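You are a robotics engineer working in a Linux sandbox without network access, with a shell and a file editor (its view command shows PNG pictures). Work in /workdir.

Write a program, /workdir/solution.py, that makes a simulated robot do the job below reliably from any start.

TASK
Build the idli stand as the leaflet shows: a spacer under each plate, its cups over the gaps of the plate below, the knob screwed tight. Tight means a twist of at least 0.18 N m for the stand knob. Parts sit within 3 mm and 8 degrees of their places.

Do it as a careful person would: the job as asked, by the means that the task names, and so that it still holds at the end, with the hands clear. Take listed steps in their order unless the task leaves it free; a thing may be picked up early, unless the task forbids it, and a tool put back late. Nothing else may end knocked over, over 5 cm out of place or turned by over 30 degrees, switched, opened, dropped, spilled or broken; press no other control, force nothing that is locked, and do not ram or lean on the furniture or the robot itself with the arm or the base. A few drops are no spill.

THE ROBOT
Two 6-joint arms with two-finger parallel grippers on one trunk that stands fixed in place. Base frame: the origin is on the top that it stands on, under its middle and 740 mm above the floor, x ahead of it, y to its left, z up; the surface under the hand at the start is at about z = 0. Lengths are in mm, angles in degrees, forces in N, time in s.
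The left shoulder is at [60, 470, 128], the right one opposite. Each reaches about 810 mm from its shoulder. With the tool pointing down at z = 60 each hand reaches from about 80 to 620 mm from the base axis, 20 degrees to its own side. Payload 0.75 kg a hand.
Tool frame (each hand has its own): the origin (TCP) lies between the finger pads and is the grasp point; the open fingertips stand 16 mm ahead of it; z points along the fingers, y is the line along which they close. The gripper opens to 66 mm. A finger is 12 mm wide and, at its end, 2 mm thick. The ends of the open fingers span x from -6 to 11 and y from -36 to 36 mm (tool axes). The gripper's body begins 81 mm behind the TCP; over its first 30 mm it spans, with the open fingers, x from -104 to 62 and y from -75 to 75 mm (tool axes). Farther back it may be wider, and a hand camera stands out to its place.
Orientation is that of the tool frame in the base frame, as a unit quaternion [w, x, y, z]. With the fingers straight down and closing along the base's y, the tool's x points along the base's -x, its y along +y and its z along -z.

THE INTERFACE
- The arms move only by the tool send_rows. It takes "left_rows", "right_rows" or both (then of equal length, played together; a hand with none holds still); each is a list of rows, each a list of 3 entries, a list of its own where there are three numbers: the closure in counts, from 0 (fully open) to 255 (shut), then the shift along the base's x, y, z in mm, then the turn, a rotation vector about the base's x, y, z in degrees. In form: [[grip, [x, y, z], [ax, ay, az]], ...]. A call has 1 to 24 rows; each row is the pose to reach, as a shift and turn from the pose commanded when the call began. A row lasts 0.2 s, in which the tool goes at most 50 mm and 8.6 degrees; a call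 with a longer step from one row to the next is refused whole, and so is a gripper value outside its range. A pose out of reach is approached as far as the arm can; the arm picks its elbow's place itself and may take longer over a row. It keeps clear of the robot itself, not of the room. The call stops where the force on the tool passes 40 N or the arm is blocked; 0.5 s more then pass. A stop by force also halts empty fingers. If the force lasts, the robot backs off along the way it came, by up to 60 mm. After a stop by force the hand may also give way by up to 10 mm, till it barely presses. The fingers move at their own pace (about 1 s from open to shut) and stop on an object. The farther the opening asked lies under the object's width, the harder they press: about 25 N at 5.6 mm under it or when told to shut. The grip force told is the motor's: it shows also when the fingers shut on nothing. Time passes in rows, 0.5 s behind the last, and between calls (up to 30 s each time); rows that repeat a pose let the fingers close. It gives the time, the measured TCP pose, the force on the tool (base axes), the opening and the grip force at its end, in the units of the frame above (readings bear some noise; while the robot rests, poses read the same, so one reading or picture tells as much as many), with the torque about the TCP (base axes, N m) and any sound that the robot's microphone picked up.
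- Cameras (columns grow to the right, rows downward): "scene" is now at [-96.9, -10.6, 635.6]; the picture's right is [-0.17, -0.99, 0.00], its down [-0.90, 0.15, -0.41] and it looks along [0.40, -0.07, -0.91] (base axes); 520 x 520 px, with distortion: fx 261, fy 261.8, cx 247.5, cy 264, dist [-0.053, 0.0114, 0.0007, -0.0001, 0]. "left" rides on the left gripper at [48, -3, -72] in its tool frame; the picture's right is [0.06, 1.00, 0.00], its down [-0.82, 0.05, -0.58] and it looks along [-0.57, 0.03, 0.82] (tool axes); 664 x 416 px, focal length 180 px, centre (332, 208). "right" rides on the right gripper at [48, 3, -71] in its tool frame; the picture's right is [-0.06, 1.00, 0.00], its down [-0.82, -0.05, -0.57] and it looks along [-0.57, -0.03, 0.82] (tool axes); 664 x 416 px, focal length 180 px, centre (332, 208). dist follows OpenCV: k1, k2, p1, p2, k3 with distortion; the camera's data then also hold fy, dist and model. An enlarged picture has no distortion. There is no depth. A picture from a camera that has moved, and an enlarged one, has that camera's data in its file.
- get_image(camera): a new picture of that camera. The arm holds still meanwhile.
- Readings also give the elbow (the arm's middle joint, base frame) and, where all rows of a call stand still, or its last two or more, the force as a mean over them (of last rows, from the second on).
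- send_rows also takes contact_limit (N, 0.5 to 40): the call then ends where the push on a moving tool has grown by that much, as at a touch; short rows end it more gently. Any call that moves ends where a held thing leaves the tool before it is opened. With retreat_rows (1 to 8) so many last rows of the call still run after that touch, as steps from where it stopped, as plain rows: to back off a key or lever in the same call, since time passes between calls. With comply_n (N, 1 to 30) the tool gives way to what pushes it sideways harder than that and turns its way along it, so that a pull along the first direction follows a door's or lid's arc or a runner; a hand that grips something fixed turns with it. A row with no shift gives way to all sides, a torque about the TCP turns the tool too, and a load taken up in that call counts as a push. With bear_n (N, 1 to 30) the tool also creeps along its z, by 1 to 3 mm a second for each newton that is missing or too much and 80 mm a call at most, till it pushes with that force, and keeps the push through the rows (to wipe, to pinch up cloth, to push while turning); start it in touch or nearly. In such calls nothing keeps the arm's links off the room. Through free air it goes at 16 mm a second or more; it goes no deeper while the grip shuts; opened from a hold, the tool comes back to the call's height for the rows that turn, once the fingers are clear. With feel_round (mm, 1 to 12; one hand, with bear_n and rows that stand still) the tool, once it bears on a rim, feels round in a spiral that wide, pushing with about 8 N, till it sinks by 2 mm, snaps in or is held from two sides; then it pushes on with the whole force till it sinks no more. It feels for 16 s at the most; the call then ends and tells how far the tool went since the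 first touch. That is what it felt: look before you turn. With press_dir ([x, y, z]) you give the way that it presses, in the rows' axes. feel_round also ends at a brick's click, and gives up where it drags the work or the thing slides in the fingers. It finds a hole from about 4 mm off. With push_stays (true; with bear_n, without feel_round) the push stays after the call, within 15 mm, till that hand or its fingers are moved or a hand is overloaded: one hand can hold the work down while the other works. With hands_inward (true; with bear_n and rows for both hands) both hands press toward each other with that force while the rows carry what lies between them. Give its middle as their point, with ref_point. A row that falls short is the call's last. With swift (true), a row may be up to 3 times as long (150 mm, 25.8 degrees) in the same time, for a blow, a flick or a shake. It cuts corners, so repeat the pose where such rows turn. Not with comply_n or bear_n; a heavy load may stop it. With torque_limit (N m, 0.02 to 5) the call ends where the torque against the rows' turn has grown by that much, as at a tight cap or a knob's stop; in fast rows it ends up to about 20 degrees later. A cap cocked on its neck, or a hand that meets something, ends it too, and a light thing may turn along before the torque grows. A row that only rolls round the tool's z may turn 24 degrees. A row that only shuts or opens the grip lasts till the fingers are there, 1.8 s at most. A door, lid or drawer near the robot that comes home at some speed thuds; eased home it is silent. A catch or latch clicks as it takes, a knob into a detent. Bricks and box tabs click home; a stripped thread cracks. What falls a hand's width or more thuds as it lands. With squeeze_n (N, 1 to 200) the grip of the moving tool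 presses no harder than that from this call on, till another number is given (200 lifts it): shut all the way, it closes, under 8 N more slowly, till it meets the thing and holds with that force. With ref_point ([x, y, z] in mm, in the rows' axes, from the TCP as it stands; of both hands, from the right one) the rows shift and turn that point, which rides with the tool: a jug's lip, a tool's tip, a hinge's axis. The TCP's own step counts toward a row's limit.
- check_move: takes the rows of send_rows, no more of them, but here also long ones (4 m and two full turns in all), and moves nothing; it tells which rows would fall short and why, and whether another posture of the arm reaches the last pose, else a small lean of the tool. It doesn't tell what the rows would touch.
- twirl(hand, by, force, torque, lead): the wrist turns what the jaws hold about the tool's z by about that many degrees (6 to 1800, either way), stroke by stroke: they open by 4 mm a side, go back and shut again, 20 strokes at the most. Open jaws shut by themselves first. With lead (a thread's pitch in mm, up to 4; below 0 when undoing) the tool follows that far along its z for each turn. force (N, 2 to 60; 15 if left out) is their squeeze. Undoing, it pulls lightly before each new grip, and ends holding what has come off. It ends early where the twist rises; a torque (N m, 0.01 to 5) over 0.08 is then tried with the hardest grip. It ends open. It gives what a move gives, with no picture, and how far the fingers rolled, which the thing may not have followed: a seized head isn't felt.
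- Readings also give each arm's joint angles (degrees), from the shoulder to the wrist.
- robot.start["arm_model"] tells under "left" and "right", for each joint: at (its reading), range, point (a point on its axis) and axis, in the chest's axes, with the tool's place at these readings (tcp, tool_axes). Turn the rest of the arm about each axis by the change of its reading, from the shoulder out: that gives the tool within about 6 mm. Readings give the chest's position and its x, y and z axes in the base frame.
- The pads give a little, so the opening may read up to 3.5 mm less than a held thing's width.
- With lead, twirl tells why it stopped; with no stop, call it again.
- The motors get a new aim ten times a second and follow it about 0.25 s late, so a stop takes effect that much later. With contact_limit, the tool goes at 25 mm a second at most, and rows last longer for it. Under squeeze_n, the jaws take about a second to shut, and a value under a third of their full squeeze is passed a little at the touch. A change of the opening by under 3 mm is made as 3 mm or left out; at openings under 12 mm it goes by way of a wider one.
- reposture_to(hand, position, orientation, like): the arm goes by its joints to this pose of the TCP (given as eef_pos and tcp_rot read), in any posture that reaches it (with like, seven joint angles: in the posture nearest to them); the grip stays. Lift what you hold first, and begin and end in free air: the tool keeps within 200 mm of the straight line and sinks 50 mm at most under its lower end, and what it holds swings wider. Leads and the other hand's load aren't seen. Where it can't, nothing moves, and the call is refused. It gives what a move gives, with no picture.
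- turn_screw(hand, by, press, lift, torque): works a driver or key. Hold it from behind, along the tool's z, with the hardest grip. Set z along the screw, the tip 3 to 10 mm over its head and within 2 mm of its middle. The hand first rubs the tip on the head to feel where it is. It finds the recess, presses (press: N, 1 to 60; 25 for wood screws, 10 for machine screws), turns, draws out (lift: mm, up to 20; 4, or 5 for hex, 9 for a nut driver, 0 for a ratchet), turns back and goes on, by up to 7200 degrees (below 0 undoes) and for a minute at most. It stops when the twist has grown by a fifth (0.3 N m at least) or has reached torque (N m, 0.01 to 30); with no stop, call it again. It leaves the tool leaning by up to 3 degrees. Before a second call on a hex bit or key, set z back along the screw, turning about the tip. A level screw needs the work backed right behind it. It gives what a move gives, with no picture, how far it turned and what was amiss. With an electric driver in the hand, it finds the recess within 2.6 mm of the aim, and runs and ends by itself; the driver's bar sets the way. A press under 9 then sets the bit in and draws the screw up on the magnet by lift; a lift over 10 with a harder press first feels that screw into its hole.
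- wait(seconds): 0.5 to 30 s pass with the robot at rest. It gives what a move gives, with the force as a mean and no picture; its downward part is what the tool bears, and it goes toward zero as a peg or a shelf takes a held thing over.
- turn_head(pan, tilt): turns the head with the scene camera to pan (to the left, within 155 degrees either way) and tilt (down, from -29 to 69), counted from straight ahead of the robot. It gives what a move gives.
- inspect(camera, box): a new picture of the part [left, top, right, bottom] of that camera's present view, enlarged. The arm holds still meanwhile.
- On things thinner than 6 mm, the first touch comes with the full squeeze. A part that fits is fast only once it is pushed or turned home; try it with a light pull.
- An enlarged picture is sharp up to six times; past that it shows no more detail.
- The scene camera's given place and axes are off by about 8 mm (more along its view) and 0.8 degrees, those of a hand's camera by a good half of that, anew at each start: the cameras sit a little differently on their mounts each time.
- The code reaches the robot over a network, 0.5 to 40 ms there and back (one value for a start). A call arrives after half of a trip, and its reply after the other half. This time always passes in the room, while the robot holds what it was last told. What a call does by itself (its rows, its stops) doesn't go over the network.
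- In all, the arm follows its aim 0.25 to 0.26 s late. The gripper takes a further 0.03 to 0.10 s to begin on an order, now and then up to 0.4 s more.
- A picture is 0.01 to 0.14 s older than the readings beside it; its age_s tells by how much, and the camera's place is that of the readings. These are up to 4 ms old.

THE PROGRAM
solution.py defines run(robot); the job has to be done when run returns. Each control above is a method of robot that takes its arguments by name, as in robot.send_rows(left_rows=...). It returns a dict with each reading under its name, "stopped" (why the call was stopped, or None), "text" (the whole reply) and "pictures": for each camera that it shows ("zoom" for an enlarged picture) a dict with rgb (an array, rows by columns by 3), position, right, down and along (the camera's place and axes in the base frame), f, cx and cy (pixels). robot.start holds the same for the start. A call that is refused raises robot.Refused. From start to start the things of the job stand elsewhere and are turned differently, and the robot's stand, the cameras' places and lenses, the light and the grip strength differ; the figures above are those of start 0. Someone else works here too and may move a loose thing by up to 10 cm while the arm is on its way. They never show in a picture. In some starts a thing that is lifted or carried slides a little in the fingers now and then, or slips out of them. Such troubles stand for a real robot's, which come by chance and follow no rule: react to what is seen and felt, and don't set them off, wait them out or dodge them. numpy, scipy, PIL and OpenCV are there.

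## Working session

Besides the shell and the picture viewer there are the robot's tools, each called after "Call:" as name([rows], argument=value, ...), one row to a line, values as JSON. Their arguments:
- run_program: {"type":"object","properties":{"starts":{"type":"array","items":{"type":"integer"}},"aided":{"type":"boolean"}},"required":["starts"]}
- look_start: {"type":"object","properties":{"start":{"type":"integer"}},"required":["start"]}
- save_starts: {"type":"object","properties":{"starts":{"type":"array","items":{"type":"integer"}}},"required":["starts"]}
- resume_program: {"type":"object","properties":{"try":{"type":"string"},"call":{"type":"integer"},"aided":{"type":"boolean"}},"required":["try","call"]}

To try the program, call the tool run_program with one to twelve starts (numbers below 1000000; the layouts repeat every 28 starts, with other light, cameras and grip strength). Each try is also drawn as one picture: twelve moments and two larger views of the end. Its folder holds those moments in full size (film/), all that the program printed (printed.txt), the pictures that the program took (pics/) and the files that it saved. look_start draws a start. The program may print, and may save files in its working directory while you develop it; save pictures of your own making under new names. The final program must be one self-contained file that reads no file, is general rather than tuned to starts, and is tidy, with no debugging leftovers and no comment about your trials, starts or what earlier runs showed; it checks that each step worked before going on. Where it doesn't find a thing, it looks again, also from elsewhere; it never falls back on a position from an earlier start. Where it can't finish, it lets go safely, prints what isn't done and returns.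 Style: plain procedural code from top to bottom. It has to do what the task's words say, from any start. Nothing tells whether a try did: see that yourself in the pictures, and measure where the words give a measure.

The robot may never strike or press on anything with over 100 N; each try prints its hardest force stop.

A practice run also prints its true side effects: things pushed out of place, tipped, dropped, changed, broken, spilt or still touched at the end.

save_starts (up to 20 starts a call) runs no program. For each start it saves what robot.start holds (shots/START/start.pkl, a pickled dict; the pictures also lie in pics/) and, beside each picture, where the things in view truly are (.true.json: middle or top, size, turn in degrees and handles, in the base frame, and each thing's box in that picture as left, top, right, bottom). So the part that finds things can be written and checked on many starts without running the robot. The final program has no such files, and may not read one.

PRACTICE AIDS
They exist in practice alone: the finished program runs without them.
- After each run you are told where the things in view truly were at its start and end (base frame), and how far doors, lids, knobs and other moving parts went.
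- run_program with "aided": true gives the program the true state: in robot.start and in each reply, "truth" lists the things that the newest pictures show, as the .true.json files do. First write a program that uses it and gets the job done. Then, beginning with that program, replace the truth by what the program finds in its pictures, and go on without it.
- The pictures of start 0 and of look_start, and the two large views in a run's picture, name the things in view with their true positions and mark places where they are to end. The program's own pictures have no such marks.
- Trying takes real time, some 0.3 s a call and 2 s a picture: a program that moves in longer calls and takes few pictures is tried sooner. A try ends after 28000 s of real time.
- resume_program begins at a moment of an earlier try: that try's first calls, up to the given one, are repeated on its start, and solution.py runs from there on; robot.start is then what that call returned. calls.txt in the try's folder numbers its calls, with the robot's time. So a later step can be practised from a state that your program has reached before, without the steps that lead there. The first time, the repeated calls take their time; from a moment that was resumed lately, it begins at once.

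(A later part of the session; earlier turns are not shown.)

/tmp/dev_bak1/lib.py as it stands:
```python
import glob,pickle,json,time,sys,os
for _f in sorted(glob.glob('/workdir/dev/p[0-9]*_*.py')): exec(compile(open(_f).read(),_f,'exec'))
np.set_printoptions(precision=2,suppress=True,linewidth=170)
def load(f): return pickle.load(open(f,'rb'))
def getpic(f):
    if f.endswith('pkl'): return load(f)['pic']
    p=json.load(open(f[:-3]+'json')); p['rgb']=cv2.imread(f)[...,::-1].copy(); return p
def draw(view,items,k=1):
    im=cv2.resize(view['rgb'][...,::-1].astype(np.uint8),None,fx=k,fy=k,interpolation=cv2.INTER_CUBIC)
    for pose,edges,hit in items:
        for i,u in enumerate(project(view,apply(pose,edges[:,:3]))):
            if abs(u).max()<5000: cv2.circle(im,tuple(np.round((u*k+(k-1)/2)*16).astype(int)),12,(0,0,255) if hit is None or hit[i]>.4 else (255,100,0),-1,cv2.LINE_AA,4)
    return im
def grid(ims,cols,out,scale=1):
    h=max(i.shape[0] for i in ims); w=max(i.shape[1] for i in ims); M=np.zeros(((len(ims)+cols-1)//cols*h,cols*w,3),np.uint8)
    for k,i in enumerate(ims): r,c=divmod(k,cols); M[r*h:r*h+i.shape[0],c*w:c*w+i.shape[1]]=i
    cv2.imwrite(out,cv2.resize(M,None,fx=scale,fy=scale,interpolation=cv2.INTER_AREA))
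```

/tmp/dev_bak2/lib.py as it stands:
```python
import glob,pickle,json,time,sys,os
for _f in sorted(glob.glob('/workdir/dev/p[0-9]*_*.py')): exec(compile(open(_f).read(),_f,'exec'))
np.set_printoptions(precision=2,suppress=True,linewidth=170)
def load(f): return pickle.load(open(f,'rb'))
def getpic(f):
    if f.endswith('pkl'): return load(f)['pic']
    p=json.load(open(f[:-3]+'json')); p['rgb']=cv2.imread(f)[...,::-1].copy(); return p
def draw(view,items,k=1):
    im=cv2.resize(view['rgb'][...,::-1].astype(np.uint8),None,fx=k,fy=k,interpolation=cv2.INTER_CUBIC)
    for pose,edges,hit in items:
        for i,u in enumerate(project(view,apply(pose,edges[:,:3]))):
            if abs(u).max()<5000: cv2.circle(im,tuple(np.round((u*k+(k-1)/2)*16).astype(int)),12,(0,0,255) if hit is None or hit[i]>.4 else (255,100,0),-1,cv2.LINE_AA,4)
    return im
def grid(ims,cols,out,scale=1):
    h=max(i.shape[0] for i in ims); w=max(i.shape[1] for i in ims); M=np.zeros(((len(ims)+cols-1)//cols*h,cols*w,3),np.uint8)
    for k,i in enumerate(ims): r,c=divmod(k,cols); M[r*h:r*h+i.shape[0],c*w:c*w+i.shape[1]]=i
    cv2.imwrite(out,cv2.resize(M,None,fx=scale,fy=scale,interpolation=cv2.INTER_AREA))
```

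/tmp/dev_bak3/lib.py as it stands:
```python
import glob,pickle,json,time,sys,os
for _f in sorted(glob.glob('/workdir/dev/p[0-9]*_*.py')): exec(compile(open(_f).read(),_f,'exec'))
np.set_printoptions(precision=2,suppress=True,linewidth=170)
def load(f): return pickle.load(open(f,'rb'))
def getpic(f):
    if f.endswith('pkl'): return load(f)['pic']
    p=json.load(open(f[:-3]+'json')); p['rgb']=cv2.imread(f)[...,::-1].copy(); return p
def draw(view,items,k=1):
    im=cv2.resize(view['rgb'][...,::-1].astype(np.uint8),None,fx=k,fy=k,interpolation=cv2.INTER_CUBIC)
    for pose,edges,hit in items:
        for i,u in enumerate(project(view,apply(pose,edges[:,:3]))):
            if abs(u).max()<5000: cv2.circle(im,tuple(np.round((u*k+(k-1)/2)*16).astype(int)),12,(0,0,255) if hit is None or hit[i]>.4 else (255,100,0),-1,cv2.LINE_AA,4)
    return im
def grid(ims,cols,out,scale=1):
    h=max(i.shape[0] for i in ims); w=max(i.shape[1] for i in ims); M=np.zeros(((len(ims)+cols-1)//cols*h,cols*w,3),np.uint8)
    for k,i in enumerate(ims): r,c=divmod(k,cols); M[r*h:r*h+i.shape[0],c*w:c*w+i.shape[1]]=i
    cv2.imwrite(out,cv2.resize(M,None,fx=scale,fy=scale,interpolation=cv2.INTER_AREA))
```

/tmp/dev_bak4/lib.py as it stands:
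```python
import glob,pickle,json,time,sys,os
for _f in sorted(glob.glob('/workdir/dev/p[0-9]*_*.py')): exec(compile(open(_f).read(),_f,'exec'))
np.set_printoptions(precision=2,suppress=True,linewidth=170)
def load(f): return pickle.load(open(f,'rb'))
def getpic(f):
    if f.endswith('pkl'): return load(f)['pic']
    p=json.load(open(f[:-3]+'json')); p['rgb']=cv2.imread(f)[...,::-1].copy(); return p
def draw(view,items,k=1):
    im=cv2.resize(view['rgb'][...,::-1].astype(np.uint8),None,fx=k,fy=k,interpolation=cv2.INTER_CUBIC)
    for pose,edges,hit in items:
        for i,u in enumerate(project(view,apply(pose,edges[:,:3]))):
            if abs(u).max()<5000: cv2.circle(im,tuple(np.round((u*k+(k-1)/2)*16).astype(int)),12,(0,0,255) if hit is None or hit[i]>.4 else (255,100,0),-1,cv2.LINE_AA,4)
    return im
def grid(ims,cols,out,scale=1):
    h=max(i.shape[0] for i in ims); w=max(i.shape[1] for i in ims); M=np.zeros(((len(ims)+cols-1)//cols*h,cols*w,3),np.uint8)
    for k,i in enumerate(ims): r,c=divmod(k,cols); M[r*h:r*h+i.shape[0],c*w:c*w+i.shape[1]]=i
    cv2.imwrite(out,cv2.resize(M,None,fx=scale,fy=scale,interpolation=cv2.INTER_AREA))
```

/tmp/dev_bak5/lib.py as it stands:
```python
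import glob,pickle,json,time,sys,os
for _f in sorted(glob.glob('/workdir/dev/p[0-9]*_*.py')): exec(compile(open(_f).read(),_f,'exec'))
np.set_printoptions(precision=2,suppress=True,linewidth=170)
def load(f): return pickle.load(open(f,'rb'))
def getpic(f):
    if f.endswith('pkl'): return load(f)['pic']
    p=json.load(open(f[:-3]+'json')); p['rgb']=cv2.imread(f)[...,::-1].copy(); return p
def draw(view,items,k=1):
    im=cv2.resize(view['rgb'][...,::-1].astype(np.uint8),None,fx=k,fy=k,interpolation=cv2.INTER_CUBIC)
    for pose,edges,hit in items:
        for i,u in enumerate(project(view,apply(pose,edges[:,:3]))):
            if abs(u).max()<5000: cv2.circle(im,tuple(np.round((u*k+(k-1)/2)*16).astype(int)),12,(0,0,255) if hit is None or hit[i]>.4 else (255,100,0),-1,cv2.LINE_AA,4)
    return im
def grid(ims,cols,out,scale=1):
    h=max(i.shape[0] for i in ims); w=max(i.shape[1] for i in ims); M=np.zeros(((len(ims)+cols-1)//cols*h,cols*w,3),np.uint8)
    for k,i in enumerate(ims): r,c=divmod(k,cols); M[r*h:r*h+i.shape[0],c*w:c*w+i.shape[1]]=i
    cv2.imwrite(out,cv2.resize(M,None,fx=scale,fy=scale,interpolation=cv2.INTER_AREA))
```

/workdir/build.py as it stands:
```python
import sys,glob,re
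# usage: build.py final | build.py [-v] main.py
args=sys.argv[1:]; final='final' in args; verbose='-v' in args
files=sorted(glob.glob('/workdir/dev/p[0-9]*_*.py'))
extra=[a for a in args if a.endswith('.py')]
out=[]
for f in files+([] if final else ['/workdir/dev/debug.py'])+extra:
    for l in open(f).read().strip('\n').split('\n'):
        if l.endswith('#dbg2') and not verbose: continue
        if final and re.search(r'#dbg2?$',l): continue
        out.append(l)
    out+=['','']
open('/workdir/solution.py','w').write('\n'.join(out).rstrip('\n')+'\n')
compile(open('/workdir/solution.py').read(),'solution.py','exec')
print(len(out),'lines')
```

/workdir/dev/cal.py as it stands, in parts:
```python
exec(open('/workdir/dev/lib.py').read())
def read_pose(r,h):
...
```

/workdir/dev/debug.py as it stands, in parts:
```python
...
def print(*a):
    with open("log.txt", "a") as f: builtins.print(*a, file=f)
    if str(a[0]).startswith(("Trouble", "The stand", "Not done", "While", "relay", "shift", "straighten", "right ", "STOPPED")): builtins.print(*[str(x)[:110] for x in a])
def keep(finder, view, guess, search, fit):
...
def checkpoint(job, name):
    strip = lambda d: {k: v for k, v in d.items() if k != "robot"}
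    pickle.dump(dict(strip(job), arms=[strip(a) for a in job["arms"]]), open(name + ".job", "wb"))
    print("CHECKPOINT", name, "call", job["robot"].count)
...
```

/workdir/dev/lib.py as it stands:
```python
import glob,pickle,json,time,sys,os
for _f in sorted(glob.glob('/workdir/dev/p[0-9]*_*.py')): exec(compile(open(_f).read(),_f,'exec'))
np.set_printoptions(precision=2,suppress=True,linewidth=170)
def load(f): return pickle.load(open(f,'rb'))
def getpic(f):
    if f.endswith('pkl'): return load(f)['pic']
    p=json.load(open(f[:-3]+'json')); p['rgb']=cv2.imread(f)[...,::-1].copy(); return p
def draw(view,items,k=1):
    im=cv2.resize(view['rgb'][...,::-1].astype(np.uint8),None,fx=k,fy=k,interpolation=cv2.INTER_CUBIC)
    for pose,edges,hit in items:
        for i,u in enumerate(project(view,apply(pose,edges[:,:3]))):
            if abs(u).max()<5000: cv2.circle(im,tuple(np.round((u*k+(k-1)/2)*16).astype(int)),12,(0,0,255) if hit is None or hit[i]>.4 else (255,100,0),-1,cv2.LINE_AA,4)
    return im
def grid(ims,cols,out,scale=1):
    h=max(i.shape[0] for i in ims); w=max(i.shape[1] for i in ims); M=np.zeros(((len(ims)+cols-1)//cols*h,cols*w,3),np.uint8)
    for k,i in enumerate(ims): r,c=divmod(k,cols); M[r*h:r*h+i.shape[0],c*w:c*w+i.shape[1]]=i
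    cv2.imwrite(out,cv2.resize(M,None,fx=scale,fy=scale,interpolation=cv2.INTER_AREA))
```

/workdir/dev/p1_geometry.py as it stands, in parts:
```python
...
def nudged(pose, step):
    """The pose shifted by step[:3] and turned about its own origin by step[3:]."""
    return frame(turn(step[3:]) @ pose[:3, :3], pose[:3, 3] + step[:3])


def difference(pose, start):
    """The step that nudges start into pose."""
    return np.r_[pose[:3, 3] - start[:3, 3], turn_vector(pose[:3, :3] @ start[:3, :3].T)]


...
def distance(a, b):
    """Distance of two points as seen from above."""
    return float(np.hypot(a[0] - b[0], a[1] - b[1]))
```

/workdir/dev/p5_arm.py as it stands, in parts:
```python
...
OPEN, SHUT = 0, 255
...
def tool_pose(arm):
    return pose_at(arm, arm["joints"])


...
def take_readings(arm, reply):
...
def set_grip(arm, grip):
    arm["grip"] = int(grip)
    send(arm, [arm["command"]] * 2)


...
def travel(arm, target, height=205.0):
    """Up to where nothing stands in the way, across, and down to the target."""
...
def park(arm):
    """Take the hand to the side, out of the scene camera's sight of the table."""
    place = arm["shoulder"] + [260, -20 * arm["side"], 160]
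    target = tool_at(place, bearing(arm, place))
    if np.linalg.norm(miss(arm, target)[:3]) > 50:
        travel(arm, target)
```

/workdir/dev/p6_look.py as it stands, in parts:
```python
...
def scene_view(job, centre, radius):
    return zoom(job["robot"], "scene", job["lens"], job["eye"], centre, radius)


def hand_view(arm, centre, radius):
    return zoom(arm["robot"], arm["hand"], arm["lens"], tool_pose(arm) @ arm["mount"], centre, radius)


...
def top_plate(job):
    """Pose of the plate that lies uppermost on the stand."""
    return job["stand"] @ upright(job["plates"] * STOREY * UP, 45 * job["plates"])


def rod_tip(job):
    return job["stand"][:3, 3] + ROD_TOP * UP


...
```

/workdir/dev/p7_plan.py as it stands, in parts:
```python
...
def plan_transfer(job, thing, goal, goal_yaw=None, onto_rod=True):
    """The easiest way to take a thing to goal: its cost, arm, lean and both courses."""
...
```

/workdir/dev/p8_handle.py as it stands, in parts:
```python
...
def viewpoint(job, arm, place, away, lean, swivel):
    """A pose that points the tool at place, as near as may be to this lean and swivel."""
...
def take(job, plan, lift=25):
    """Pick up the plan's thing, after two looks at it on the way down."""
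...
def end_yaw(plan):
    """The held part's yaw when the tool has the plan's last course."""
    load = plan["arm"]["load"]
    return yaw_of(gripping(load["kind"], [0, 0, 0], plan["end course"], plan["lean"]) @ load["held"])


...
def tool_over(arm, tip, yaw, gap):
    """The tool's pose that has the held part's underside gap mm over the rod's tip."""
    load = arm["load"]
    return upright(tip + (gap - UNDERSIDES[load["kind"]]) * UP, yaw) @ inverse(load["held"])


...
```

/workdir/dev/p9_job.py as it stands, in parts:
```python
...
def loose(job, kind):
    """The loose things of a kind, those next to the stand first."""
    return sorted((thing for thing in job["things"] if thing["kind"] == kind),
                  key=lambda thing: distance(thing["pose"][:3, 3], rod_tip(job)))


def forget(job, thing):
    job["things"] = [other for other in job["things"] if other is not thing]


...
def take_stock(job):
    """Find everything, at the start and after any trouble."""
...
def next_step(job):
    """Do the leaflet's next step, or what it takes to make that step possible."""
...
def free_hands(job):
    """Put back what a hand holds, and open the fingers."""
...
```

```bash
cd /workdir && cat > dev/drop.py <<'E'
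DROP = [None]
def send(arm, commands, **options):
    for first in range(0, len(commands), 24):
        steps = [difference(pose, arm["command"]) for pose in commands[first:first + 24]]
        rows = []
        for step, pose in zip(steps, commands[first:first + 24]):
            if DROP[0] and distance(pose[:3, 3], DROP[0][0]) < DROP[0][1] and pose[2, 3] > 170: arm["grip"] = OPEN; DROP[0] = None
            rows.append([arm["grip"], step[:3].tolist(), step[3:].tolist()])
        reply = arm["robot"].send_rows(**{arm["hand"] + "_rows": rows}, **options)
        arm["command"] = nudged(arm["command"], steps[-1])
        take_readings(arm, reply)
        if reply["stopped"]:
            print("STOPPED", reply["stopped"][:70], tool_pose(arm)[:3, 3].round(), arm["load"] and arm["load"]["kind"])
            return reply["stopped"]
    return None

def drop(job, thing, goal, d):
    plan = plan_transfer(job, thing, goal)
    if not plan: return False
    arm = plan["arm"]
    forget(job, thing)
    take(job, plan)
    hover = tool_over(arm, goal, end_yaw(plan), 20)
    DROP[0] = (hover[:3, 3], d)
    try: travel(arm, hover, max(205, hover[2, 3]))
    except Trouble: pass
    DROP[0] = None
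    set_grip(arm, OPEN); arm["load"] = None
    park(arm)
    return True

def truth_now(job):
    reply = job["robot"].robot.get_image(camera="scene"); job["robot"].count += 1
    return reply.get("truth") or []

def record(job, name, centre, hands=True):
    truth = truth_now(job)
    views = [scene_view(job, centre, 200), scene_view(job, centre, 100)]
    for arm in job["arms"] if hands else []:
        pose = viewpoint(job, arm, centre, 200, 15, 0)
        if pose is not None:
            travel(arm, pose, 260); views.append(hand_view(arm, centre, 200)); views.append(hand_view(arm, centre, 100)); park(arm)
    for v in views: v["rgb"] = v["rgb"].astype(np.uint8)
    pickle.dump(dict(truth=truth, views=views, top=top_plate(job), plates=job["plates"]), open(name + ".rec", "wb"))
    checkpoint(job, name + f"_{job['robot'].count}")
    return truth

def build_to(job, plates, spacers):
    for _ in range(6):
        try:
            take_stock(job)
            while (job["plates"], job["spacers"]) != (plates, spacers): next_step(job)
            return
        except Trouble as t:
            print("Trouble", t); free_hands(job)
E
cat > dev/x10.py <<'E'
def HOOK(job):
    rng = np.random.default_rng(int(job["robot"].start["left_eef_pos"][0] * 1000 + job["robot"].start["right_eef_pos"][0] * 10))
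    n = int(rng.integers(3))
    build_to(job, n, n + 1)
    d = rng.uniform(5, 130)
    for thing in loose(job, "plate"):
        if drop(job, thing, rod_tip(job), d): break
    truth = record(job, "plate", top_plate(job)[:3, 3])
    print("shift n", n, "d", round(d), [(t["name"][-5:], t["centre"], t["tilt"]) for t in truth if "plate" in t["name"] or "base" in t["name"]])
    raise SystemExit
_run = run
def run(robot):
    try: _run(robot)
    except SystemExit: pass
E
python3 build.py dev/drop.py dev/x10.py
```

```text
1950 lines
```

Call:
run_program(starts=[224,225,226,227,228,229,230,231,232,233,234,235], aided=true)

```text
start 224: the program ran to its end; ended at 247 s after 195 calls; force stops 0; side effects: none; picture: runs/031_start224/film.png
truly, at the start (base frame, mm): idli stand base middle [202.0, -70.0, 79.0], turned -103.0 degrees; spacer middle [364.0, 172.0, 8.0], turned -82.0 degrees; idli plate middle [115.0, 168.0, 13.0], turned 97.0 degrees; spacer middle [300.0, 254.0, 8.0], turned 66.0 degrees; idli plate middle [232.0, -314.0, 13.0], turned -140.0 degrees; spacer middle [254.0, 93.0, 8.0], turned -25.0 degrees; idli plate middle [511.0, -255.0, 13.0], turned -75.0 degrees; stand knob middle [356.0, 13.0, 17.0], turned -24.0 degrees; leaflet middle [564.0, 126.0, 133.0], turned -90.0 degrees
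truly, at the end (base frame, mm): idli stand base middle [203.0, -73.0, 79.0], turned -103.0 degrees; spacer middle [202.0, -73.0, 86.0], turned -120.0 degrees; idli plate middle [202.0, -73.0, 99.0], turned 80.0 degrees; spacer middle [202.0, -73.0, 120.0], turned 33.0 degrees; idli plate middle [202.0, -73.0, 65.0], turned -148.0 degrees; spacer middle [203.0, -73.0, 52.0], turned -62.0 degrees; idli plate middle [371.0, -84.0, 13.0], turned -59.0 degrees; stand knob middle [359.0, 19.0, 17.0], turned -16.0 degrees
shift n 2 d 90 [(' base', [203.0, -73.0, 79.0], 0), ('plate', [202.0, -73.0, 99.0], 0), ('plate', [202.0, -73.0, 65.0], 0), (

start 225: the program ran to its end; ended at 182 s after 145 calls; force stops 0; side effects: none; picture: runs/031_start225/film.png
truly, at the start (base frame, mm): idli stand base middle [221.0, 47.0, 79.0], turned -79.0 degrees; spacer middle [286.0, 324.0, 8.0], turned 26.0 degrees; idli plate middle [125.0, 282.0, 13.0], turned -87.0 degrees; spacer middle [297.0, 264.0, 8.0], turned -17.0 degrees; idli plate middle [142.0, -241.0, 13.0], turned 121.0 degrees; spacer middle [248.0, -93.0, 8.0], turned 36.0 degrees; idli plate middle [423.0, -299.0, 13.0], turned 27.0 degrees; stand knob middle [392.0, 104.0, 17.0], turned 46.0 degrees; leaflet middle [568.0, 287.0, 133.0], turned -89.0 degrees
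truly, at the end (base frame, mm): idli stand base middle [253.0, 98.0, 79.0], turned -77.0 degrees; spacer middle [286.0, 324.0, 8.0], turned 26.0 degrees; idli plate middle [225.0, 124.0, 105.0], turned -95.0 degrees; spacer middle [253.0, 98.0, 52.0], turned -34.0 degrees; idli plate middle [142.0, -241.0, 13.0], turned 121.0 degrees; spacer middle [265.0, -114.0, 8.0], turned -148.0 degrees; idli plate middle [423.0, -299.0, 13.0], turned 27.0 degrees; stand knob middle [392.0, 104.0, 17.0], turned 46.0 degrees; leaflet middle [568.0, 287.0, 133.0], turned -89.0 degrees
STOPPED stopped in row 5 (right hand): the held thing left the tool; the comma [256. -98. 172.] spacer
Trouble the right arm was stopped: stopped in row 5 (right hand): the held thing left the tool; the commanded pose is 
shift n 0 d 18 [(' base', [253.0, 98.0, 79.0], 0), ('plate', [225.0, 124.0, 105.0], 60), ('plate', [142.0, -241.0, 13.0], 0),

start 226: the program ran to its end; ended at 121 s after 101 calls; force stops 0; side effects: none; picture: runs/031_start226/film.png
truly, at the start (base frame, mm): idli stand base middle [311.0, -41.0, 79.0], turned -94.0 degrees; spacer middle [337.0, 91.0, 8.0], turned 118.0 degrees; idli plate middle [289.0, 244.0, 13.0], turned 22.0 degrees; spacer middle [451.0, 44.0, 8.0], turned -27.0 degrees; idli plate middle [168.0, -260.0, 13.0], turned -103.0 degrees; spacer middle [463.0, -130.0, 8.0], turned -44.0 degrees; idli plate middle [443.0, -359.0, 13.0], turned 119.0 degrees; stand knob middle [435.0, 90.0, 17.0], turned 90.0 degrees; leaflet middle [648.0, 114.0, 133.0], turned -93.0 degrees
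truly, at the end (base frame, mm): idli stand base middle [313.0, -39.0, 79.0], turned -94.0 degrees; spacer middle [313.0, -38.0, 52.0], turned 147.0 degrees; idli plate middle [289.0, 244.0, 13.0], turned 22.0 degrees; spacer middle [451.0, 44.0, 8.0], turned -27.0 degrees; idli plate middle [264.0, -118.0, 35.0], turned -92.0 degrees; spacer middle [463.0, -130.0, 8.0], turned -44.0 degrees; idli plate middle [443.0, -359.0, 13.0], turned 119.0 degrees; stand knob middle [435.0, 90.0, 17.0], turned 90.0 degrees
shift n 0 d 37 [(' base', [313.0, -39.0, 79.0], 0), ('plate', [289.0, 244.0, 13.0], 0), ('plate', [264.0, -118.0, 35.0], 21),

start 227: the program ran to its end; ended at 287 s after 230 calls; force stops 0; side effects: none; picture: runs/031_start227/film.png
truly, at the start (base frame, mm): idli stand base middle [179.0, -11.0, 79.0], turned -92.0 degrees; spacer middle [342.0, 232.0, 8.0], turned -155.0 degrees; idli plate middle [114.0, 234.0, 13.0], turned 65.0 degrees; spacer middle [369.0, 109.0, 8.0], turned 134.0 degrees; idli plate middle [142.0, -232.0, 13.0], turned 119.0 degrees; spacer middle [210.0, 376.0, 8.0], turned -102.0 degrees; idli plate middle [401.0, -218.0, 13.0], turned -164.0 degrees; stand knob middle [310.0, 27.0, 17.0], turned 164.0 degrees; leaflet middle [506.0, 237.0, 133.0], turned -90.0 degrees
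truly, at the end (base frame, mm): idli stand base middle [194.0, -24.0, 79.0], turned -92.0 degrees; spacer middle [193.0, -23.0, 86.0], turned 142.0 degrees; idli plate middle [193.0, -23.0, 65.0], turned 42.0 degrees; spacer middle [194.0, -24.0, 52.0], turned 55.0 degrees; idli plate middle [193.0, -23.0, 99.0], turned 90.0 degrees; spacer middle [193.0, -23.0, 120.0], turned -51.0 degrees; idli plate middle [344.0, -95.0, 21.0], turned -152.0 degrees; stand knob middle [310.0, 27.0, 17.0], turned 164.0 degrees; leaflet middle [506.0, 237.0, 133.0], turned -90.0 degrees
shift right -8 36 [ 15. -13.   0.] 1.0
Trouble the plate isn't where it was seen
shift n 2 d 62 [(' base', [194.0, -24.0, 79.0], 0), ('plate', [193.0, -23.0, 65.0], 0), ('plate', [193.0, -23.0, 99.0], 0), (

start 228: the program ran to its end; ended at 237 s after 200 calls; force stops 0; side effects: none; picture: runs/031_start228/film.png
truly, at the start (base frame, mm): idli stand base middle [166.0, -59.0, 79.0], turned -90.0 degrees; spacer middle [252.0, 312.0, 8.0], turned -165.0 degrees; idli plate middle [88.0, 263.0, 13.0], turned -30.0 degrees; spacer middle [330.0, 113.0, 8.0], turned -6.0 degrees; idli plate middle [54.0, -272.0, 13.0], turned -176.0 degrees; spacer middle [360.0, -40.0, 8.0], turned -121.0 degrees; idli plate middle [442.0, -317.0, 13.0], turned 170.0 degrees; stand knob middle [288.0, 53.0, 17.0], turned -167.0 degrees; leaflet middle [514.0, 159.0, 133.0], turned -90.0 degrees
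truly, at the end (base frame, mm): idli stand base middle [174.0, 48.0, 79.0], turned -89.0 degrees; spacer middle [252.0, 312.0, 8.0], turned -165.0 degrees; idli plate middle [175.0, 48.0, 66.0], turned -45.0 degrees; spacer middle [174.0, 48.0, 52.0], turned -36.0 degrees; idli plate middle [135.0, -51.0, 50.0], turned 153.0 degrees; spacer middle [174.0, 48.0, 87.0], turned -30.0 degrees; idli plate middle [442.0, -317.0, 13.0], turned 170.0 degrees; stand knob middle [288.0, 53.0, 17.0], turned -167.0 degrees; leaflet middle [514.0, 159.0, 133.0], turned -90.0 degrees
shift right -15 35 [ 28. -10.   0.] 1.2
Trouble the base isn't where it was seen
shift left -8 -36 [8. 6. 0.] 0.8
Trouble the plate doesn't show between the fingers
STOPPED stopped in row 1 (left hand): the held thing left the tool; the comman [ 94. 262.  55.] plate
While letting go: the left arm was stopped: stopped in row 1 (left hand): the held thing left the tool; the co
shift n 1 d 47 [(' base', [174.0, 48.0, 79.0], 0), ('plate', [175.0, 48.0, 66.0], 6), ('plate', [135.0, -51.0, 50.0], 33), ('

start 229: the program ran to its end; ended at 244 s after 195 calls; force stops 0; side effects: none; picture: runs/031_start229/film.png
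truly, at the start (base frame, mm): idli stand base middle [264.0, 9.0, 79.0], turned -89.0 degrees; spacer middle [429.0, 193.0, 8.0], turned -126.0 degrees; idli plate middle [152.0, 252.0, 13.0], turned 132.0 degrees; spacer middle [467.0, 129.0, 8.0], turned 162.0 degrees; idli plate middle [179.0, -295.0, 13.0], turned 100.0 degrees; spacer middle [409.0, -6.0, 8.0], turned -125.0 degrees; idli plate middle [437.0, -294.0, 13.0], turned 108.0 degrees; stand knob middle [469.0, 5.0, 17.0], turned 141.0 degrees; leaflet middle [615.0, 205.0, 133.0], turned -89.0 degrees
truly, at the end (base frame, mm): idli stand base middle [264.0, 10.0, 79.0], turned -89.0 degrees; spacer middle [264.0, 10.0, 121.0], turned -156.0 degrees; idli plate middle [263.0, 11.0, 66.0], turned 136.0 degrees; spacer middle [264.0, 10.0, 87.0], turned 144.0 degrees; idli plate middle [263.0, 10.0, 100.0], turned 90.0 degrees; spacer middle [264.0, 10.0, 52.0], turned -89.0 degrees; idli plate middle [398.0, -78.0, 35.0], turned 147.0 degrees; stand knob middle [469.0, 5.0, 17.0], turned 141.0 degrees; leaflet middle [615.0, 205.0, 133.0], turned -89.0 degrees
shift n 2 d 18 [(' base', [264.0, 10.0, 79.0], 0), ('plate', [263.0, 11.0, 66.0], 5), ('plate', [263.0, 10.0, 100.0], 5), ('p

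start 230: the program ran to its end; ended at 198 s after 167 calls; force stops 0; side effects: none; picture: runs/031_start230/film.png
truly, at the start (base frame, mm): idli stand base middle [220.0, -33.0, 79.0], turned -89.0 degrees; spacer middle [296.0, 155.0, 8.0], turned 173.0 degrees; idli plate middle [138.0, 263.0, 13.0], turned 110.0 degrees; spacer middle [339.0, 233.0, 8.0], turned -142.0 degrees; idli plate middle [137.0, -256.0, 13.0], turned -125.0 degrees; spacer middle [448.0, -98.0, 8.0], turned -142.0 degrees; idli plate middle [395.0, -272.0, 13.0], turned 96.0 degrees; stand knob middle [362.0, 128.0, 17.0], turned -12.0 degrees; leaflet middle [564.0, 208.0, 133.0], turned -90.0 degrees
truly, at the end (base frame, mm): idli stand base middle [221.0, -32.0, 79.0], turned -89.0 degrees; spacer middle [220.0, -32.0, 52.0], turned 119.0 degrees; idli plate middle [138.0, 263.0, 13.0], turned 110.0 degrees; spacer middle [339.0, 233.0, 8.0], turned -142.0 degrees; idli plate middle [221.0, -32.0, 66.0], turned -135.0 degrees; spacer middle [221.0, -32.0, 87.0], turned -108.0 degrees; idli plate middle [302.0, -100.0, 50.0], turned 126.0 degrees; stand knob middle [362.0, 128.0, 17.0], turned -12.0 degrees; leaflet middle [564.0, 208.0, 133.0], turned -90.0 degrees
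Trouble the spacer isn't where it was seen
shift n 1 d 58 [(' base', [221.0, -32.0, 79.0], 0), ('plate', [138.0, 263.0, 13.0], 0), ('plate', [221.0, -32.0, 66.0], 6), (

start 231: the program ran to its end; ended at 123 s after 98 calls; force stops 0; side effects: none; picture: runs/031_start231/film.png
truly, at the start (base frame, mm): idli stand base middle [369.0, 60.0, 79.0], turned -78.0 degrees; spacer middle [351.0, 284.0, 8.0], turned 156.0 degrees; idli plate middle [120.0, 189.0, 13.0], turned -133.0 degrees; spacer middle [354.0, 417.0, 8.0], turned 108.0 degrees; idli plate middle [226.0, -192.0, 13.0], turned -93.0 degrees; spacer middle [529.0, 50.0, 8.0], turned -2.0 degrees; idli plate middle [488.0, -164.0, 13.0], turned -15.0 degrees; stand knob middle [451.0, 259.0, 17.0], turned -171.0 degrees; leaflet middle [665.0, 265.0, 133.0], turned -89.0 degrees
truly, at the end (base frame, mm): idli stand base middle [368.0, 63.0, 79.0], turned -78.0 degrees; spacer middle [351.0, 284.0, 8.0], turned 156.0 degrees; idli plate middle [120.0, 189.0, 13.0], turned -133.0 degrees; spacer middle [354.0, 417.0, 8.0], turned 108.0 degrees; idli plate middle [226.0, -192.0, 13.0], turned -93.0 degrees; spacer middle [368.0, 63.0, 52.0], turned 0.0 degrees; idli plate middle [412.0, -37.0, 32.0], turned 5.0 degrees; stand knob middle [451.0, 259.0, 17.0], turned -171.0 degrees; leaflet middle [665.0, 265.0, 133.0], turned -89.0 degrees
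shift n 0 d 34 [(' base', [368.0, 63.0, 79.0], 0), ('plate', [120.0, 189.0, 13.0], 0), ('plate', [226.0, -192.0, 13.0], 0), (

start 232: the program crashed; ended at 231 s after 185 calls; force stops 0; side effects: none; picture: runs/031_start232/film.png
truly, at the start (base frame, mm): idli stand base middle [185.0, 0.0, 79.0], turned -90.0 degrees; spacer middle [260.0, 269.0, 8.0], turned -107.0 degrees; idli plate middle [71.0, 222.0, 13.0], turned -170.0 degrees; spacer middle [355.0, 190.0, 8.0], turned -132.0 degrees; idli plate middle [127.0, -267.0, 13.0], turned -17.0 degrees; spacer middle [306.0, -43.0, 8.0], turned -176.0 degrees; idli plate middle [380.0, -223.0, 13.0], turned 46.0 degrees; stand knob middle [294.0, 207.0, 17.0], turned -177.0 degrees; leaflet middle [519.0, 194.0, 133.0], turned -90.0 degrees
truly, at the end (base frame, mm): idli stand base middle [185.0, 0.0, 79.0], turned -90.0 degrees; spacer middle [260.0, 269.0, 8.0], turned -107.0 degrees; idli plate middle [71.0, 222.0, 13.0], turned -168.0 degrees; spacer middle [185.0, 0.0, 52.0], turned 150.0 degrees; idli plate middle [127.0, -267.0, 13.0], turned -17.0 degrees; spacer middle [512.0, -308.0, 8.0], turned 40.0 degrees; idli plate middle [380.0, -223.0, 13.0], turned 46.0 degrees; stand knob middle [294.0, 207.0, 17.0], turned -177.0 degrees; leaflet middle [519.0, 194.0, 133.0], turned -90.0 degrees
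STOPPED stopped in row 5 (right hand): the held thing left the tool; the comma [311. -52. 177.] spacer
Trouble the right arm was stopped: stopped in row 5 (right hand): the held thing left the tool; the commanded pose is 
STOPPED stopped in row 6 (right hand): the held thing left the tool; the comma [395. -60. 196.] spacer
Trouble the right arm was stopped: stopped in row 6 (right hand): the held thing left the tool; the commanded pose is 
STOPPED stopped in row 5 (right hand): the held thing left the tool; the comma [382.  33.  42.] spacer
Trouble the right arm was stopped: stopped in row 5 (right hand): the held thing left the tool; the commanded pose is 
STOPPED stopped in row 5 (left hand): the held thing left the tool; the comman [ 73. 214.  60.] plate
Traceback (most recent call last):
  File "solution.py", line 1947, in run
    try: _run(robot)
         ~~~~^^^^^^^
  File "solution.py", line 1824, in run
    job = HOOK(job)  #dbg
  File "solution.py", line 1941, in HOOK
    if drop(job, thing, rod_tip(job), d): break
       ~~~~^^^^^^^^^^^^^^^^^^^^^^^^^^^^^
  File "solution.py", line 1899, in drop
    take(job, plan)
    ~~~~^^^^^^^^^^^
  File "solution.py", line 1487, in take
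    pick_up(arm, grasp, kind, upright(place, yaw_of(thing["pose"])), lift)
    ~~~~~~~^^^^^^^^^^^^^^^^^^^^^^^^^^^^^^^^^^^^^^^^^^^^^^^^^^^^^^^^^^^^^^^
  File "solution.py", line 1467, in pick_up
    move(arm, shifted(tool_pose(arm), lift * UP), speed=60)
    ~~~~^^^^^^^^^^^^^^^^^^^^^^^^^^^^^^^^^^^^^^^^^^^^^^^^^^^
  File "solution.py", line 759, in move
    raise Trouble(f"the {arm['hand']} arm was stopped: {stopped}")
<run_path>.Trouble: the left arm was stopped: stopped in row 5 (left hand): the held thing left the tool; the commanded pose is now the measured one

start 233: the program crashed; ended at 95 s after 84 calls; force stops 0; side effects: idli plate1 is still touched; picture: runs/031_start233/film.png
truly, at the start (base frame, mm): idli stand base middle [191.0, 16.0, 79.0], turned -88.0 degrees; spacer middle [297.0, 284.0, 8.0], turned -133.0 degrees; idli plate middle [137.0, 271.0, 13.0], turned 32.0 degrees; spacer middle [314.0, 218.0, 8.0], turned 175.0 degrees; idli plate middle [110.0, -182.0, 13.0], turned -94.0 degrees; spacer middle [283.0, -165.0, 8.0], turned -42.0 degrees; idli plate middle [459.0, -228.0, 13.0], turned 78.0 degrees; stand knob middle [387.0, 243.0, 17.0], turned -22.0 degrees; leaflet middle [559.0, 200.0, 133.0], turned -90.0 degrees
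truly, at the end (base frame, mm): idli stand base middle [191.0, 16.0, 79.0], turned -88.0 degrees; spacer middle [297.0, 284.0, 8.0], turned -133.0 degrees; idli plate middle [137.0, 271.0, 13.0], turned 32.0 degrees; spacer middle [314.0, 218.0, 8.0], turned 175.0 degrees; idli plate middle [32.0, -159.0, 14.0], turned -94.0 degrees; spacer middle [191.0, 17.0, 52.0], turned 7.0 degrees; idli plate middle [459.0, -228.0, 13.0], turned 78.0 degrees; stand knob middle [387.0, 243.0, 17.0], turned -22.0 degrees; leaflet middle [559.0, 200.0, 133.0], turned -90.0 degrees
Traceback (most recent call last):
  File "solution.py", line 1947, in run
    try: _run(robot)
         ~~~~^^^^^^^
  File "solution.py", line 1824, in run
    job = HOOK(job)  #dbg
  File "solution.py", line 1941, in HOOK
    if drop(job, thing, rod_tip(job), d): break
       ~~~~^^^^^^^^^^^^^^^^^^^^^^^^^^^^^
  File "solution.py", line 1899, in drop
    take(job, plan)
    ~~~~^^^^^^^^^^^
  File "solution.py", line 1487, in take
    pick_up(arm, grasp, kind, upright(place, yaw_of(thing["pose"])), lift)
    ~~~~~~~^^^^^^^^^^^^^^^^^^^^^^^^^^^^^^^^^^^^^^^^^^^^^^^^^^^^^^^^^^^^^^^
  File "solution.py", line 1466, in pick_up
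    raise Trouble(f"the fingers missed the {kind}")
<run_path>.Trouble: the fingers missed the plate

start 234: the program ran to its end; ended at 189 s after 145 calls; force stops 0; side effects: none; picture: runs/031_start234/film.png
truly, at the start (base frame, mm): idli stand base middle [188.0, -42.0, 79.0], turned -88.0 degrees; spacer middle [283.0, 122.0, 8.0], turned -93.0 degrees; idli plate middle [156.0, 269.0, 13.0], turned 33.0 degrees; spacer middle [409.0, 129.0, 8.0], turned -77.0 degrees; idli plate middle [238.0, -281.0, 13.0], turned -105.0 degrees; spacer middle [359.0, 162.0, 8.0], turned 1.0 degrees; idli plate middle [512.0, -206.0, 13.0], turned 153.0 degrees; stand knob middle [224.0, 100.0, 17.0], turned 57.0 degrees; leaflet middle [550.0, 175.0, 133.0], turned -89.0 degrees
truly, at the end (base frame, mm): idli stand base middle [189.0, -43.0, 79.0], turned -88.0 degrees; spacer middle [189.0, -43.0, 52.0], turned 142.0 degrees; idli plate middle [149.0, 129.0, 13.0], turned 74.0 degrees; spacer middle [409.0, 129.0, 8.0], turned -77.0 degrees; idli plate middle [189.0, -43.0, 65.0], turned -129.0 degrees; spacer middle [189.0, -43.0, 86.0], turned -65.0 degrees; idli plate middle [512.0, -206.0, 13.0], turned 153.0 degrees; stand knob middle [262.0, 184.0, 17.0], turned 55.0 degrees; leaflet middle [550.0, 175.0, 133.0], turned -89.0 degrees
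shift n 1 d 116 [(' base', [189.0, -43.0, 79.0], 0), ('plate', [149.0, 129.0, 13.0], 0), ('plate', [189.0, -43.0, 65.0], 0), (

start 235: the program ran to its end; ended at 186 s after 148 calls; force stops 0; side effects: none; picture: runs/031_start235/film.png
truly, at the start (base frame, mm): idli stand base middle [260.0, 55.0, 79.0], turned -104.0 degrees; spacer middle [410.0, 359.0, 8.0], turned 12.0 degrees; idli plate middle [264.0, 361.0, 13.0], turned 159.0 degrees; spacer middle [456.0, 134.0, 8.0], turned -46.0 degrees; idli plate middle [143.0, -193.0, 13.0], turned -158.0 degrees; spacer middle [436.0, 287.0, 8.0], turned -115.0 degrees; idli plate middle [403.0, -184.0, 13.0], turned 105.0 degrees; stand knob middle [416.0, -13.0, 17.0], turned 59.0 degrees; leaflet middle [601.0, 196.0, 133.0], turned -87.0 degrees
truly, at the end (base frame, mm): idli stand base middle [260.0, 55.0, 79.0], turned -104.0 degrees; spacer middle [410.0, 359.0, 8.0], turned 12.0 degrees; idli plate middle [264.0, 361.0, 13.0], turned 159.0 degrees; spacer middle [260.0, 55.0, 52.0], turned -59.0 degrees; idli plate middle [260.0, 55.0, 65.0], turned -150.0 degrees; spacer middle [260.0, 55.0, 86.0], turned -137.0 degrees; idli plate middle [363.0, -83.0, 22.0], turned 124.0 degrees; stand knob middle [418.0, -12.0, 17.0], turned 53.0 degrees; leaflet middle [601.0, 196.0, 133.0], turned -87.0 degrees
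shift n 1 d 110 [(' base', [260.0, 55.0, 79.0], 0), ('plate', [264.0, 361.0, 13.0], 0), ('plate', [260.0, 55.0, 65.0], 0), ('p
```

```bash
cd /workdir && grep -h "^shift n" runs/031*/log.txt | cut -c1-330; cat > showrec.py <<'E'
exec(open('/workdir/dev/lib.py').read())
# showrec.py out cols scale viewindex files
ims=[]
for f in sys.argv[5:]:
    d=load(f)
    for k in map(int,sys.argv[4].split(',')):
        if k<len(d['views']):
            im=d['views'][k]['rgb'][...,::-1].copy(); im=cv2.resize(im,None,fx=520/im.shape[1],fy=520/im.shape[1]); cv2.putText(im,f[5:].replace('_start',' ')[:-4],(5,22),0,0.7,(0,255,255),2); ims.append(im)
grid(ims,int(sys.argv[2]),sys.argv[1],float(sys.argv[3]))
E
python3 showrec.py /tmp/a.png 4 0.8 0 runs/031*/plate.rec
```

```text
shift n 2 d 90 [(' base', [203.0, -73.0, 79.0], 0), ('plate', [202.0, -73.0, 99.0], 0), ('plate', [202.0, -73.0, 65.0], 0), ('plate', [371.0, -84.0, 13.0], 0)]
shift n 0 d 18 [(' base', [253.0, 98.0, 79.0], 0), ('plate', [225.0, 124.0, 105.0], 60), ('plate', [142.0, -241.0, 13.0], 0), ('plate', [423.0, -299.0, 13.0], 0)]
shift n 0 d 37 [(' base', [313.0, -39.0, 79.0], 0), ('plate', [289.0, 244.0, 13.0], 0), ('plate', [264.0, -118.0, 35.0], 21), ('plate', [443.0, -359.0, 13.0], 0)]
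shift n 2 d 62 [(' base', [194.0, -24.0, 79.0], 0), ('plate', [193.0, -23.0, 65.0], 0), ('plate', [193.0, -23.0, 99.0], 0), ('plate', [344.0, -95.0, 21.0], 10)]
shift n 1 d 47 [(' base', [174.0, 48.0, 79.0], 0), ('plate', [175.0, 48.0, 66.0], 6), ('plate', [135.0, -51.0, 50.0], 33), ('plate', [442.0, -317.0, 13.0], 0)]
shift n 2 d 18 [(' base', [264.0, 10.0, 79.0], 0), ('plate', [263.0, 11.0, 66.0], 5), ('plate', [263.0, 10.0, 100.0], 5), ('plate', [398.0, -78.0, 35.0], 21)]
shift n 1 d 58 [(' base', [221.0, -32.0, 79.0], 0), ('plate', [138.0, 263.0, 13.0], 0), ('plate', [221.0, -32.0, 66.0], 6), ('plate', [302.0, -100.0, 50.0], 33)]
shift n 0 d 34 [(' base', [368.0, 63.0, 79.0], 0), ('plate', [120.0, 189.0, 13.0], 0), ('plate', [226.0, -192.0, 13.0], 0), ('plate', [412.0, -37.0, 32.0], 19)]
shift n 1 d 116 [(' base', [189.0, -43.0, 79.0], 0), ('plate', [149.0, 129.0, 13.0], 0), ('plate', [189.0, -43.0, 65.0], 0), ('plate', [512.0, -206.0, 13.0], 0)]
shift n 1 d 110 [(' base', [260.0, 55.0, 79.0], 0), ('plate', [264.0, 361.0, 13.0], 0), ('plate', [260.0, 55.0, 65.0], 0), ('plate', [363.0, -83.0, 22.0], 11)]
```

View /tmp/a.png

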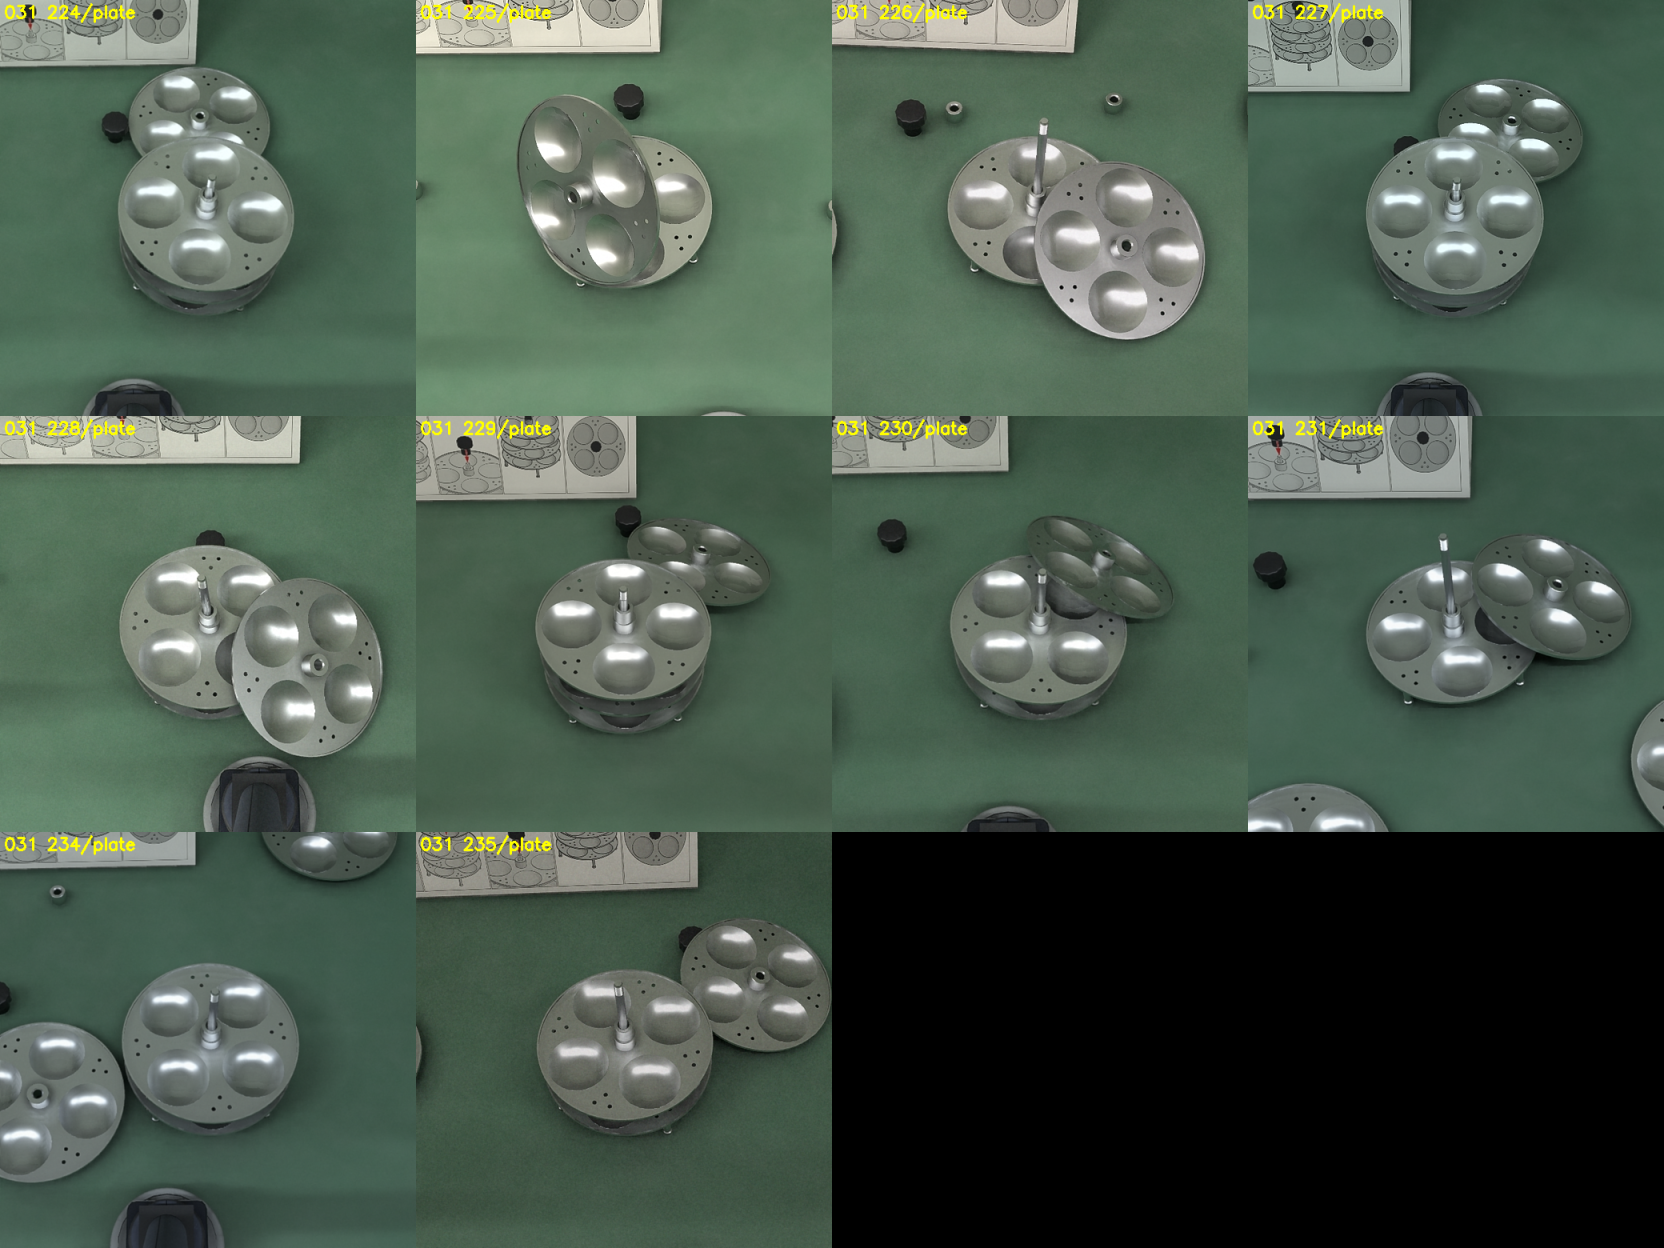

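```bash
cd /workdir && cat > dev/x11.py <<'E'
def HOOK(job):
    rng = np.random.default_rng(int(job["robot"].start["left_eef_pos"][0] * 1000 + job["robot"].start["right_eef_pos"][0] * 10))
    n = int(rng.integers(2))
    build_to(job, n, n)
    targets = [("spacer", "stand"), ("spacer", "plate"), ("knob", "stand" if rng.random() < 0.6 else "plate")]
    for k, (kind, where) in enumerate(targets):
        try:
            goal = rod_tip(job)
            centre = top_plate(job)[:3, 3]
            if where == "plate":
                centre = loose(job, "plate")[k - 1]["pose"][:3, 3]
                goal = np.r_[centre[:2], goal[2]]
            d = rng.uniform(3, 65)
            if not any(drop(job, thing, goal, d) for thing in loose(job, kind)): continue
            truth = record(job, f"{kind}{k}", centre)
            print("shift", kind, where, "n", n, "d", round(d), [(t["name"][-4:], (np.array(t["centre"]) - centre).round().tolist(), t["tilt"]) for t in truth if kind in t["name"] and distance(t["centre"], centre) < 200])
        except Trouble as t:
            print("Trouble", t); free_hands(job); park(job["arms"][0]); park(job["arms"][1])
    raise SystemExit
_run = run
def run(robot):
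    try: _run(robot)
    except SystemExit: pass
E
sed -i 's/builtins.print(\*\[str(x)\[:110\] for x in a\])/builtins.print(*[str(x)[:60 if str(a[0]).startswith(("STOPPED", "Trouble")) else 140] for x in a])/' dev/debug.py
python3 build.py dev/drop.py dev/x11.py
```

```text
1959 lines
```

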